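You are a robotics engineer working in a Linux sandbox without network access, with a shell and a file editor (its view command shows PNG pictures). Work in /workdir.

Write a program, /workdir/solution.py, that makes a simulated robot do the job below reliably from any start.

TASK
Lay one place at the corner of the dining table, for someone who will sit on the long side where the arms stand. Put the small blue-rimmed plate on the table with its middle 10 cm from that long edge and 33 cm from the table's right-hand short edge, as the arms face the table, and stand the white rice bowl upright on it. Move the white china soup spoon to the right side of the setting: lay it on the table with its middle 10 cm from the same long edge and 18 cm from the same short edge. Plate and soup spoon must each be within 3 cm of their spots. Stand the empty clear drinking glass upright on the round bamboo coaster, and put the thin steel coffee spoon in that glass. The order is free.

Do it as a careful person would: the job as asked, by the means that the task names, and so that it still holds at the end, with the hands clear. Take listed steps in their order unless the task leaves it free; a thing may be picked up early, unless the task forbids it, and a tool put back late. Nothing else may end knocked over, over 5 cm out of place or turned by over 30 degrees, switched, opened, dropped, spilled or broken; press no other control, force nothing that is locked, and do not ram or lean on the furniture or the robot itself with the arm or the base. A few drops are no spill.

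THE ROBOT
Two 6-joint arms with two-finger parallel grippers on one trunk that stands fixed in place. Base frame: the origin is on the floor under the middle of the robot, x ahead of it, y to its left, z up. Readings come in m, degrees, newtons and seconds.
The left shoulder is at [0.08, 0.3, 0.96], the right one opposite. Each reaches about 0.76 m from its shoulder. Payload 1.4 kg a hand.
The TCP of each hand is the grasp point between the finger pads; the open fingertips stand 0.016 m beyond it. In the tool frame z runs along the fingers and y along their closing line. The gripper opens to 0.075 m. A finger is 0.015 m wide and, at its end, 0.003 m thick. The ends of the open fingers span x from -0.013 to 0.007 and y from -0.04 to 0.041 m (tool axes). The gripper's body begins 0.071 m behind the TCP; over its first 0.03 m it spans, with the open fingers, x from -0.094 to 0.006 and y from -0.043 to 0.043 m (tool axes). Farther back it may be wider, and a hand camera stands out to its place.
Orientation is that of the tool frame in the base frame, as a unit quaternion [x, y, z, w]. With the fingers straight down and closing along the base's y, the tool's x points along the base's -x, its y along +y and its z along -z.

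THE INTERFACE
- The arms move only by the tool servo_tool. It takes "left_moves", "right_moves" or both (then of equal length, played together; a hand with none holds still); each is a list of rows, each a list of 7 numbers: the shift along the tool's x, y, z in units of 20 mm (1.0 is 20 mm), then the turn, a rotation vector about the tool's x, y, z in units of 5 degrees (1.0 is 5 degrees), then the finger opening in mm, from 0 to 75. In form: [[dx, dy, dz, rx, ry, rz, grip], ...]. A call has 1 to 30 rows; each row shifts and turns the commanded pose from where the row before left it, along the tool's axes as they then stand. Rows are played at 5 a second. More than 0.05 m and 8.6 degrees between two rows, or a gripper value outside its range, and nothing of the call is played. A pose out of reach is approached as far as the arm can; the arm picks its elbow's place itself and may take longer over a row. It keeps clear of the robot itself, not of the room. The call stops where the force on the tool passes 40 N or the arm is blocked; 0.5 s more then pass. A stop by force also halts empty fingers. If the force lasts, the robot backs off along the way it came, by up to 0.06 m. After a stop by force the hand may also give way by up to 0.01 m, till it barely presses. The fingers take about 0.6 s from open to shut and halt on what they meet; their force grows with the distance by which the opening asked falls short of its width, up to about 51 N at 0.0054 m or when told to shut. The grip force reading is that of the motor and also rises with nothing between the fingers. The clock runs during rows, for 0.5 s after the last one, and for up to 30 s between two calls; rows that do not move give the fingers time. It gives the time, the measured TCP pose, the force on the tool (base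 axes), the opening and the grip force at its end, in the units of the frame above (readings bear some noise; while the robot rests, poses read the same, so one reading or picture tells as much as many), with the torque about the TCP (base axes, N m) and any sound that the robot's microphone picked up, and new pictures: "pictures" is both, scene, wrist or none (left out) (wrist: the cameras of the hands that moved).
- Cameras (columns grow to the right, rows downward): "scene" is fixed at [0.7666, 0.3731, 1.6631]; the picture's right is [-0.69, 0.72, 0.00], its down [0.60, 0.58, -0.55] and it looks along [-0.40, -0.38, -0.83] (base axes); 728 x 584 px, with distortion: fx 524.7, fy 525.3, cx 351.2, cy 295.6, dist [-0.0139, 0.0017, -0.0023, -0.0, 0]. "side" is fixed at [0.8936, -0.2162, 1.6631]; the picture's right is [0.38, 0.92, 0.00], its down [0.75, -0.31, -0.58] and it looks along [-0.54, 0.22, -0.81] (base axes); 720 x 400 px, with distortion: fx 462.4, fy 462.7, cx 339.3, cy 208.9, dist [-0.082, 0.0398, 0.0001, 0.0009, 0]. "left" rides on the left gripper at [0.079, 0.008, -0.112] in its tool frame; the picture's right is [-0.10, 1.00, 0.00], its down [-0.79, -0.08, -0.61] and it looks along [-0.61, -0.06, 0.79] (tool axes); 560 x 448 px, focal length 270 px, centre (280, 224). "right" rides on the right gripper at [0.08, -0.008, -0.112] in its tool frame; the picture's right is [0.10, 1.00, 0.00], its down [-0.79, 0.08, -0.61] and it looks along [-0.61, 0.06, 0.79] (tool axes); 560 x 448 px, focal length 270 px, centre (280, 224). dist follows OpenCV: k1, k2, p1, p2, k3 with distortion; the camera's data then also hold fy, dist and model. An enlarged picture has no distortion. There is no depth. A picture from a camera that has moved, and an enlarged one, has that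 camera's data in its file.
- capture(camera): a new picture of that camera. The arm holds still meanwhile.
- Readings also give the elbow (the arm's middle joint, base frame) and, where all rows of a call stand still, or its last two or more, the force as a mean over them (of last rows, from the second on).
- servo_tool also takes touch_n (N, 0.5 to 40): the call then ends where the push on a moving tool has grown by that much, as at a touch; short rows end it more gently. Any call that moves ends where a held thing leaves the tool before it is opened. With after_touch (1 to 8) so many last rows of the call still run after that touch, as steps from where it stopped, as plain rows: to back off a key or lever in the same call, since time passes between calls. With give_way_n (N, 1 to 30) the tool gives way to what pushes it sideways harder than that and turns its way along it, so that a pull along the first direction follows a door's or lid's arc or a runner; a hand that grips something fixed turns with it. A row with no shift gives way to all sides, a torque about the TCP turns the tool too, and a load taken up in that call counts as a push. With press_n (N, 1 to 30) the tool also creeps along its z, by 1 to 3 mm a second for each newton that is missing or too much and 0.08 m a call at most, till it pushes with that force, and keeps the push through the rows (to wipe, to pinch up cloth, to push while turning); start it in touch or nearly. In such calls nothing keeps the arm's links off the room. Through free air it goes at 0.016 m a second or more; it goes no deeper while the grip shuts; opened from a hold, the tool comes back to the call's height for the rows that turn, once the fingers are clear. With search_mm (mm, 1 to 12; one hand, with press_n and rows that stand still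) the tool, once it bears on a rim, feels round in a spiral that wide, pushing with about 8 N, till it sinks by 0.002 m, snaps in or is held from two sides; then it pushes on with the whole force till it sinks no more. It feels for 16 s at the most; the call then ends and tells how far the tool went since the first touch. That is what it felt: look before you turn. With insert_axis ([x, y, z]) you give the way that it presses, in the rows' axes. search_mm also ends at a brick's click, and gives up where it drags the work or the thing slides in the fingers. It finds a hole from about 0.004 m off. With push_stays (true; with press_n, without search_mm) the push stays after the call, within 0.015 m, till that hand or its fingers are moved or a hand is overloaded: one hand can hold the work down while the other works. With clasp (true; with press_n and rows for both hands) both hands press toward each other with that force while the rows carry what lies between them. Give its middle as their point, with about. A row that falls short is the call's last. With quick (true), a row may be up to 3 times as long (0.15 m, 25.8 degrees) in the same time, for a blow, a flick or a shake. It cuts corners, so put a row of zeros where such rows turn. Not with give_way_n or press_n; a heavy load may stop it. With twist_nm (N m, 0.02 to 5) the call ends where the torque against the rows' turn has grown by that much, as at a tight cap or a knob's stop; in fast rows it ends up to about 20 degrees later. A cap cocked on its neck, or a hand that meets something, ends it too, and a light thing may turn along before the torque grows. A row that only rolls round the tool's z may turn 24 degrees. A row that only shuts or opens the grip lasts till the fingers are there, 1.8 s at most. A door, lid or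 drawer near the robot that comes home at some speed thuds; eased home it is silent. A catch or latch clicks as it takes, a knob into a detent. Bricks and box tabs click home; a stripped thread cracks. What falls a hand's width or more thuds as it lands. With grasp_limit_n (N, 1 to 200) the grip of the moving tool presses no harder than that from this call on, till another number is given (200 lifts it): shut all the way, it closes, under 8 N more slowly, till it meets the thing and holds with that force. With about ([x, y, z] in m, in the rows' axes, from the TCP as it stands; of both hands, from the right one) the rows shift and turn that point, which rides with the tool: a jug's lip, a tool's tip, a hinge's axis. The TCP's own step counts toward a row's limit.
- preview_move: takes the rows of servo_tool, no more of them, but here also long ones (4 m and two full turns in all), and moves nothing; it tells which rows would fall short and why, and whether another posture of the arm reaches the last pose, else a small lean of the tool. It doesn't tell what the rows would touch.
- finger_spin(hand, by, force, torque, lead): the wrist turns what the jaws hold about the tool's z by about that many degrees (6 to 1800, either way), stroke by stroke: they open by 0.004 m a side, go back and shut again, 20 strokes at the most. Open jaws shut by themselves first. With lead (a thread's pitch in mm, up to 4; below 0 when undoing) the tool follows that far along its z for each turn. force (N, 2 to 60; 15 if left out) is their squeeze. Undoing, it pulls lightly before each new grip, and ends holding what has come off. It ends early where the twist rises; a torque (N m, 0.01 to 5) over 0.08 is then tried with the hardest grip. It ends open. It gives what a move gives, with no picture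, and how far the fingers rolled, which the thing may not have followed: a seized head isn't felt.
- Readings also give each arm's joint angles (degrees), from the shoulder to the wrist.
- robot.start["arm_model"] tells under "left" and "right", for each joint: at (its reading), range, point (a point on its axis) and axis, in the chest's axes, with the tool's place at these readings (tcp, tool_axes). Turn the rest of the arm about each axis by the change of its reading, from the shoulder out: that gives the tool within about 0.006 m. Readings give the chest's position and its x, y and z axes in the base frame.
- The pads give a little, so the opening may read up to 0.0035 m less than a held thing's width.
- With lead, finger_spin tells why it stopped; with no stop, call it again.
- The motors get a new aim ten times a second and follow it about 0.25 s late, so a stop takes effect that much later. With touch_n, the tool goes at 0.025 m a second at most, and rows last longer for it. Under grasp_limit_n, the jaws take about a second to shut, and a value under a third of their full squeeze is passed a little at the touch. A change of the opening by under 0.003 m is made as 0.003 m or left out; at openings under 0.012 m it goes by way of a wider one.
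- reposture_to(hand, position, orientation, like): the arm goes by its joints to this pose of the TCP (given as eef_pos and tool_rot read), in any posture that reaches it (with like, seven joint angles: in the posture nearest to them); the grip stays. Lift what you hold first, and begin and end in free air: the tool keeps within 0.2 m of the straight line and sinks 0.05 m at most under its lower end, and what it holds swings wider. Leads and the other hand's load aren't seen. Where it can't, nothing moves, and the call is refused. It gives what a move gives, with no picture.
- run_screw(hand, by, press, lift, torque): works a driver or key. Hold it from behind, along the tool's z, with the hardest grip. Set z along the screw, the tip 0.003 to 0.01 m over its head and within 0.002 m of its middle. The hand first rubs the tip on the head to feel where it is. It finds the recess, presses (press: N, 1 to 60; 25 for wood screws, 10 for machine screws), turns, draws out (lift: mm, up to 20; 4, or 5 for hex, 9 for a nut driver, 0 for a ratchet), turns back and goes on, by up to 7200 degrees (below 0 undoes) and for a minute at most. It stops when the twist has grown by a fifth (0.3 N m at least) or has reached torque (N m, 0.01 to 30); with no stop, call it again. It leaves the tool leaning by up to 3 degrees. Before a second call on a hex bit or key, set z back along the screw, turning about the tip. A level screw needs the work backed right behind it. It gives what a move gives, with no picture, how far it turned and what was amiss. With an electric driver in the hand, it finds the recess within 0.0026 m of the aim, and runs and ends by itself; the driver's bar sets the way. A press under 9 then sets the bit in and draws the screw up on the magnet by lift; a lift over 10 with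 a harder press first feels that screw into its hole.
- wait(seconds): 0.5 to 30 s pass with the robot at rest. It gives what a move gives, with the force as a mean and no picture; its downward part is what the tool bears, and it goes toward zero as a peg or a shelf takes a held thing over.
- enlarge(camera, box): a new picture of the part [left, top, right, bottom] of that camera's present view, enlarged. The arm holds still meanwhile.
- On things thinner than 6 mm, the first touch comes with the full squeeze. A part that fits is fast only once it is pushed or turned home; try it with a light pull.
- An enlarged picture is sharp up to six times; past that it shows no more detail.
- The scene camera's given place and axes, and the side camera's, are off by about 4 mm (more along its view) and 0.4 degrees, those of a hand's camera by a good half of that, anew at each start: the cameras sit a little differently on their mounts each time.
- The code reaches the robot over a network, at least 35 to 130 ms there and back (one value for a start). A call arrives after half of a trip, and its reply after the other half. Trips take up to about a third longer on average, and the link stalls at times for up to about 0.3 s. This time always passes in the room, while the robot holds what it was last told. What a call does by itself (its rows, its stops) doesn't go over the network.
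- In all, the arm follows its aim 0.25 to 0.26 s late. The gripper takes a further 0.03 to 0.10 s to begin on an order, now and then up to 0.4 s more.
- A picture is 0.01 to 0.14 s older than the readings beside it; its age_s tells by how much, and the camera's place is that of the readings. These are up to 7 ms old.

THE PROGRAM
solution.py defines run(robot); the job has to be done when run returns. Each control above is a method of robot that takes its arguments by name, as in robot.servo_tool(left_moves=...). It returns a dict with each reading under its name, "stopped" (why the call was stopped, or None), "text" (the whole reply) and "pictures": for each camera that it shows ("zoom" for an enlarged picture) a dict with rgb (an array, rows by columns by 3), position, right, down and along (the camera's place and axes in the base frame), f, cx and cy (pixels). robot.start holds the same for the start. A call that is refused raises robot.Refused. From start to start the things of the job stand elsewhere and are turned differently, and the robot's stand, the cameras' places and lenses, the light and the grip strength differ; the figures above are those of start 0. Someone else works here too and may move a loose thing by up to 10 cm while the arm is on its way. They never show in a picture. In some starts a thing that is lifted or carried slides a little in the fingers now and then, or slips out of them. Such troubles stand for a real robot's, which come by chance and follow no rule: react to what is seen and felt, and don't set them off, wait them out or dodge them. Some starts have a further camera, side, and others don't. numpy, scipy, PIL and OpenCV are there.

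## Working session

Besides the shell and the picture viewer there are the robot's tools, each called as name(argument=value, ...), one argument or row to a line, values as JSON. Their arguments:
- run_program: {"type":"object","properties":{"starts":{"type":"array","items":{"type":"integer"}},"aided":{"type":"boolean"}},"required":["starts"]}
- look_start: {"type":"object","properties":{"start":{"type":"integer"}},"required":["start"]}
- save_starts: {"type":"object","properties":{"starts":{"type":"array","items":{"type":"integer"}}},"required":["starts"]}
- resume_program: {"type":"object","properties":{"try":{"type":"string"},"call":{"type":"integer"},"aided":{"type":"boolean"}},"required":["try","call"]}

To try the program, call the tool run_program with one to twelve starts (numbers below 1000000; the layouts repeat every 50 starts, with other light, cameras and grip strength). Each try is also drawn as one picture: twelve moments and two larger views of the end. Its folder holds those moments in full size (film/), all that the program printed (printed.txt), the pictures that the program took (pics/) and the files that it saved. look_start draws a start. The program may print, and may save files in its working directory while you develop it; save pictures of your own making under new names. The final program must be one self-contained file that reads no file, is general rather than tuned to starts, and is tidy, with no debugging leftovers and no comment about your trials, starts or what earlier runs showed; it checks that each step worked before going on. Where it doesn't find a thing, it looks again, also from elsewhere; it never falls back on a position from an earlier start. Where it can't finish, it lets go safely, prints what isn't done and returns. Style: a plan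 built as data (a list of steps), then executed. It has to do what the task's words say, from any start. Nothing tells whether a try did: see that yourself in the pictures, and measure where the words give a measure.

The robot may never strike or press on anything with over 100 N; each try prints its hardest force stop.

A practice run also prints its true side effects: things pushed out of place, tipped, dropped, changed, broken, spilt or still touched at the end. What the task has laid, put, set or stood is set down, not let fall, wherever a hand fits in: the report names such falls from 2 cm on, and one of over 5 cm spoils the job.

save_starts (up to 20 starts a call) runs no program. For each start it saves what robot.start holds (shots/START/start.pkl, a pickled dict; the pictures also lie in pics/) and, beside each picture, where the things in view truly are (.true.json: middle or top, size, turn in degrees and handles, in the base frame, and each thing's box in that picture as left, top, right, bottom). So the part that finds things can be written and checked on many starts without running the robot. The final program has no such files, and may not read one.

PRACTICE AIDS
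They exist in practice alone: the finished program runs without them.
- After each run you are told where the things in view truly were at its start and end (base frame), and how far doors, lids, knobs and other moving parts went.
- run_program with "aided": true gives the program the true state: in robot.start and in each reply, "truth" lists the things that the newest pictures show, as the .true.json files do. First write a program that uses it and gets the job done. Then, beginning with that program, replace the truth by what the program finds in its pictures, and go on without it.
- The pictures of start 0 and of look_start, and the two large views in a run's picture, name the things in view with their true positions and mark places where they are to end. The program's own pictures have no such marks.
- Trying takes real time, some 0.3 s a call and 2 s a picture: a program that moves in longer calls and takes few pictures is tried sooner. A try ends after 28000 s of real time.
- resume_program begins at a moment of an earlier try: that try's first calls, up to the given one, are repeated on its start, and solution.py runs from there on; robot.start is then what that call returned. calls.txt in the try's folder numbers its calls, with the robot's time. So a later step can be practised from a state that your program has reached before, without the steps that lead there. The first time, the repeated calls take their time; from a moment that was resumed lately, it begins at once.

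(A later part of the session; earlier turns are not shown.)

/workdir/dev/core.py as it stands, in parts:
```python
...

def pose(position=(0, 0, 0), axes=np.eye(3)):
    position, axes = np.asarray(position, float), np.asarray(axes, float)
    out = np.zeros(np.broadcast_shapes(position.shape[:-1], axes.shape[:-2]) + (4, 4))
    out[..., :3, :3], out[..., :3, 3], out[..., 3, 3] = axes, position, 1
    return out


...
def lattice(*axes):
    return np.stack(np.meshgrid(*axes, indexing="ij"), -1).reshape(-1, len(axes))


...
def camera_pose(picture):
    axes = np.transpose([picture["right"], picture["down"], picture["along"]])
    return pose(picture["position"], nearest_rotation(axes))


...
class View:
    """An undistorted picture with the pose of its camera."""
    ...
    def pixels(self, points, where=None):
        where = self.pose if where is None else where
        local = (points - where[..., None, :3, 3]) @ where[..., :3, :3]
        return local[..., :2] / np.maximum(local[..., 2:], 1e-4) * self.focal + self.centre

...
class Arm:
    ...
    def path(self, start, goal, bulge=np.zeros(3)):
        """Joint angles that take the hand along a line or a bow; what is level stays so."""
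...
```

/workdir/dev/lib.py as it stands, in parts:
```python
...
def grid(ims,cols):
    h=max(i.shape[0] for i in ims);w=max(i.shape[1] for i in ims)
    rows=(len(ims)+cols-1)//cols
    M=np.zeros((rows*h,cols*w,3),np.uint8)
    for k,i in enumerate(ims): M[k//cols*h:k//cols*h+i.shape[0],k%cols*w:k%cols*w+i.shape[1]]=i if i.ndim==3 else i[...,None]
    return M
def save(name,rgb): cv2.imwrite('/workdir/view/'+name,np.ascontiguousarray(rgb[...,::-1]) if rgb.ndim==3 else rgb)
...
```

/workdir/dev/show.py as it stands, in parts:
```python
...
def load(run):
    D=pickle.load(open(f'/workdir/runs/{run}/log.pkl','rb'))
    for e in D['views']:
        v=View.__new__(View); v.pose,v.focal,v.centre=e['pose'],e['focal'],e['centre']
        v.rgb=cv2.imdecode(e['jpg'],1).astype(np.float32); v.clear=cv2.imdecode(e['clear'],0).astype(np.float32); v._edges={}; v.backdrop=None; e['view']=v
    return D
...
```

View /workdir/runs/047_start925687/film.png

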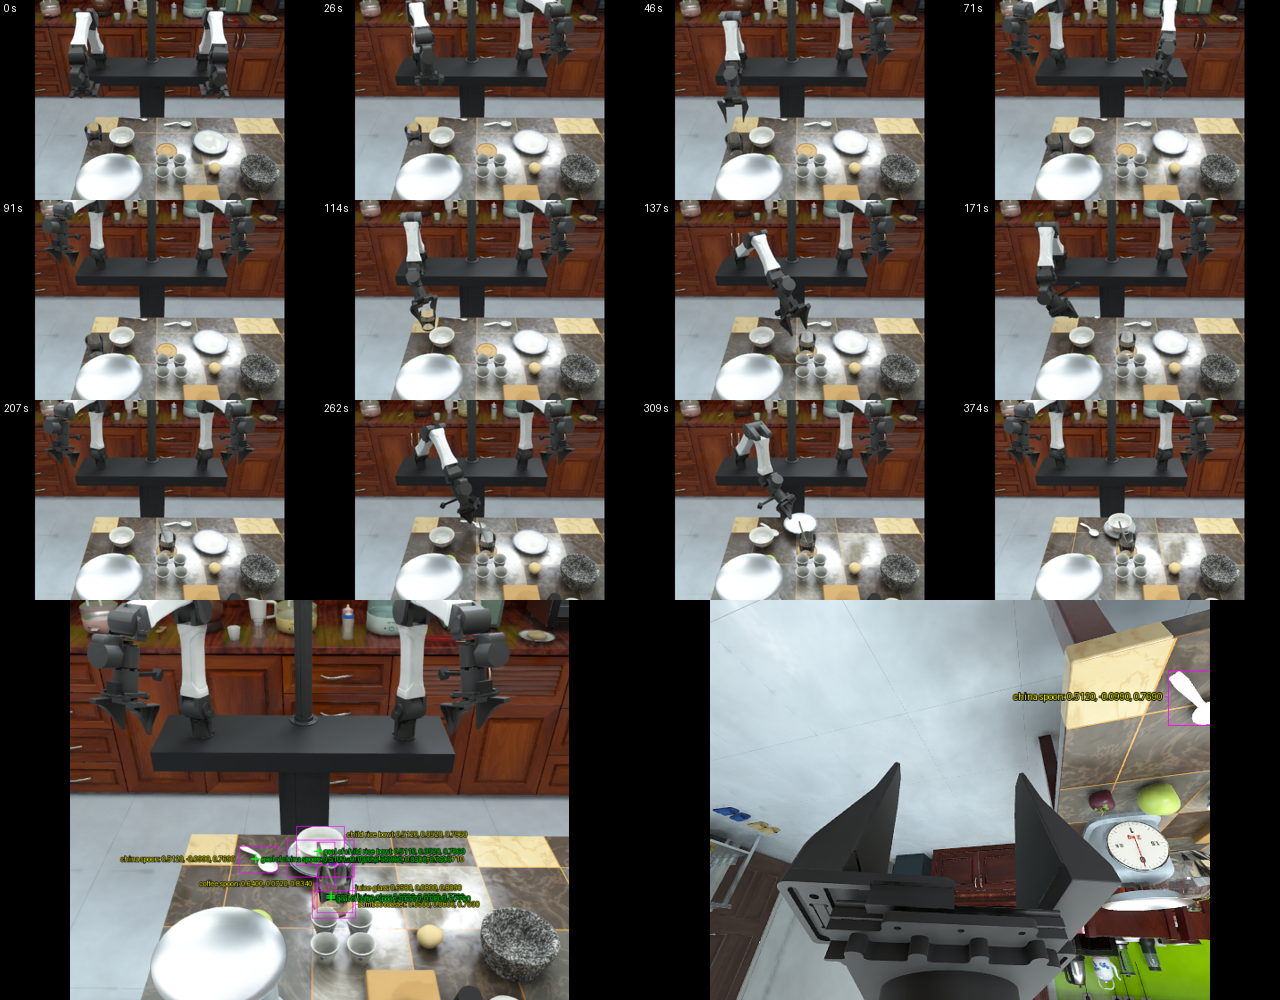

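```bash
cd /workdir && python - <<'E'
import sys,glob,json,os; sys.path.insert(0,'dev')
import lib
from core import *
C={736453:(.6,.03),454354:(.6,-.02),882909:(.65,.08),319911:(.65,.03),362118:(.6,-.02),354521:(.55,.08),393323:(.55,.03),744485:(.6,-.02),925687:(.65,.08),360147:(.65,.03)}
ims=[]
for s,c in C.items():
    F=sorted(glob.glob(f'runs/047_start{s}/pics/*_zoom.json'),key=lambda f:int(os.path.basename(f).split('_')[0]))[-2:]
    f=max(F,key=lambda f:json.load(open(f))['position'][1]); J=json.load(open(f)); J['rgb']=cv2.imread(f[:-4]+'png')[...,::-1]
    v=View(J,camera_pose(J)); P=v.pixels(np.array([*c,.76])+lattice([-.23,.05],[-.23,.07],[0,.12]))
    a,b=np.maximum(P.min(0),0).astype(int),P.max(0).astype(int)
    im=cv2.resize(v.rgb[a[1]:b[1],a[0]:b[0]].astype(np.uint8),(400,380),interpolation=cv2.INTER_CUBIC); cv2.putText(im,str(s),(5,20),0,.7,(255,255,0),2); ims.append(im)
ims+=[np.zeros_like(ims[0])]*2
lib.save('ends047.png',lib.grid(ims,4))
E
```

```text
(no output)
```

View /workdir/view/ends047.png

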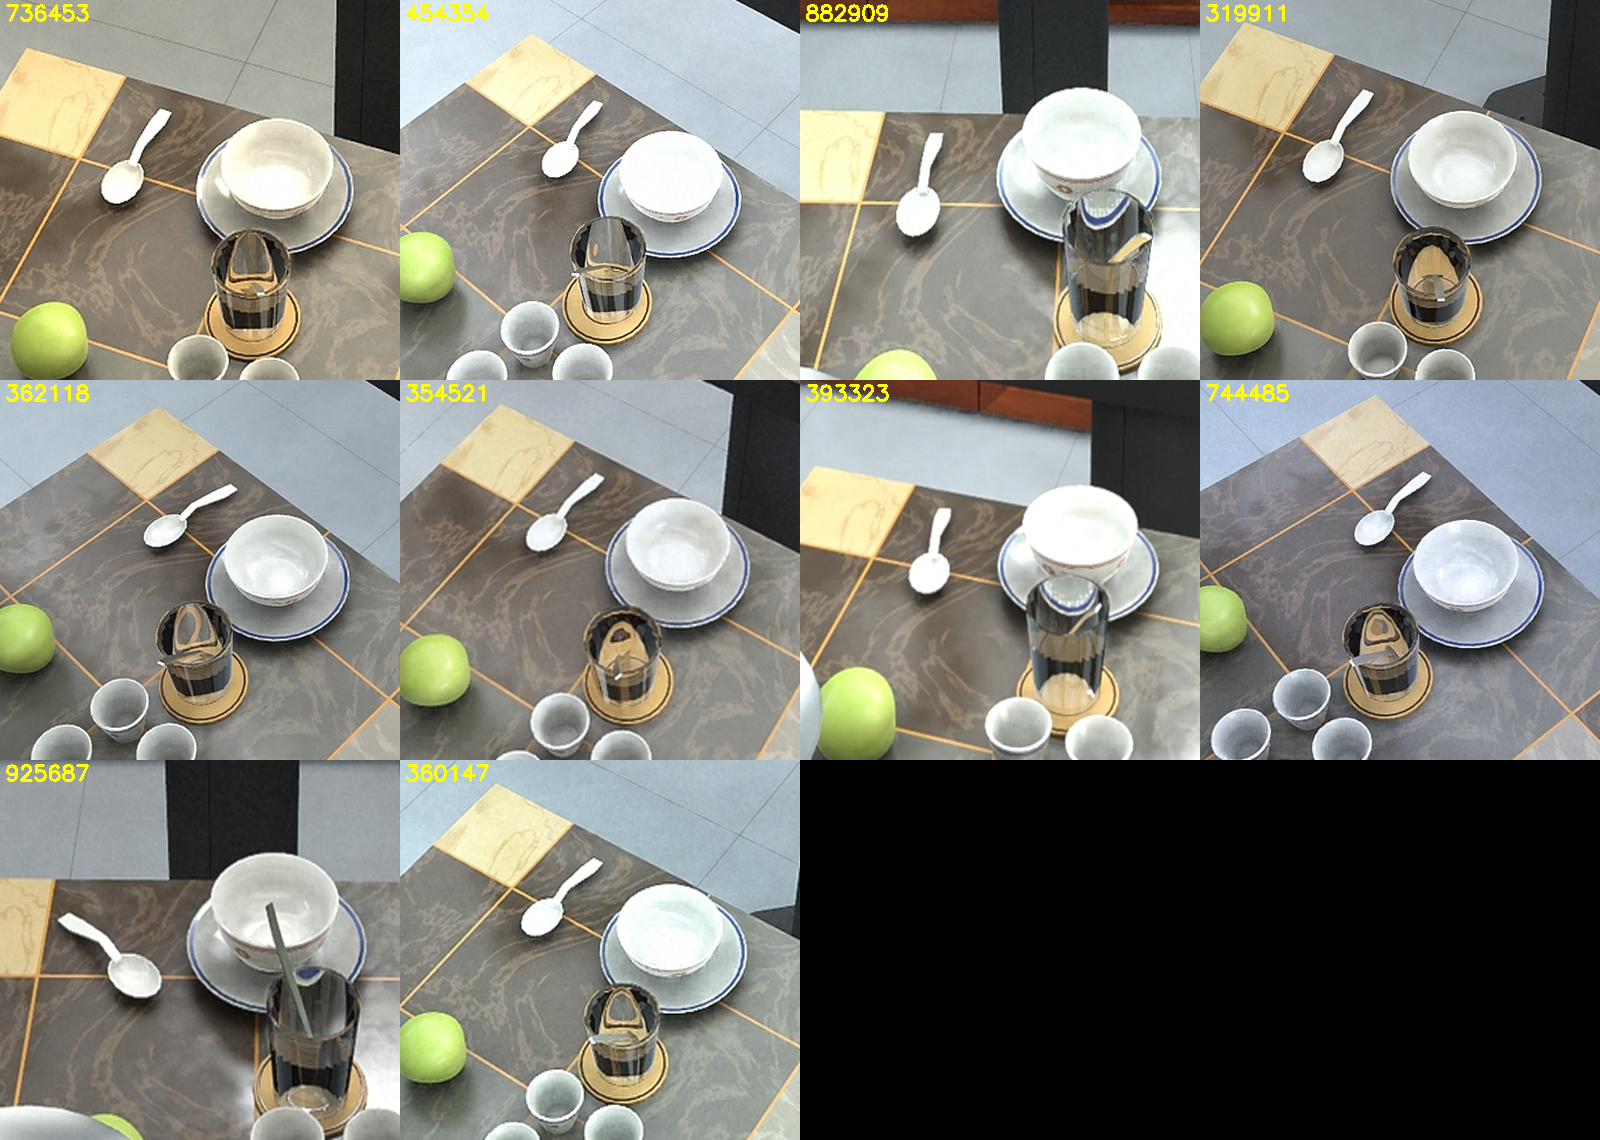

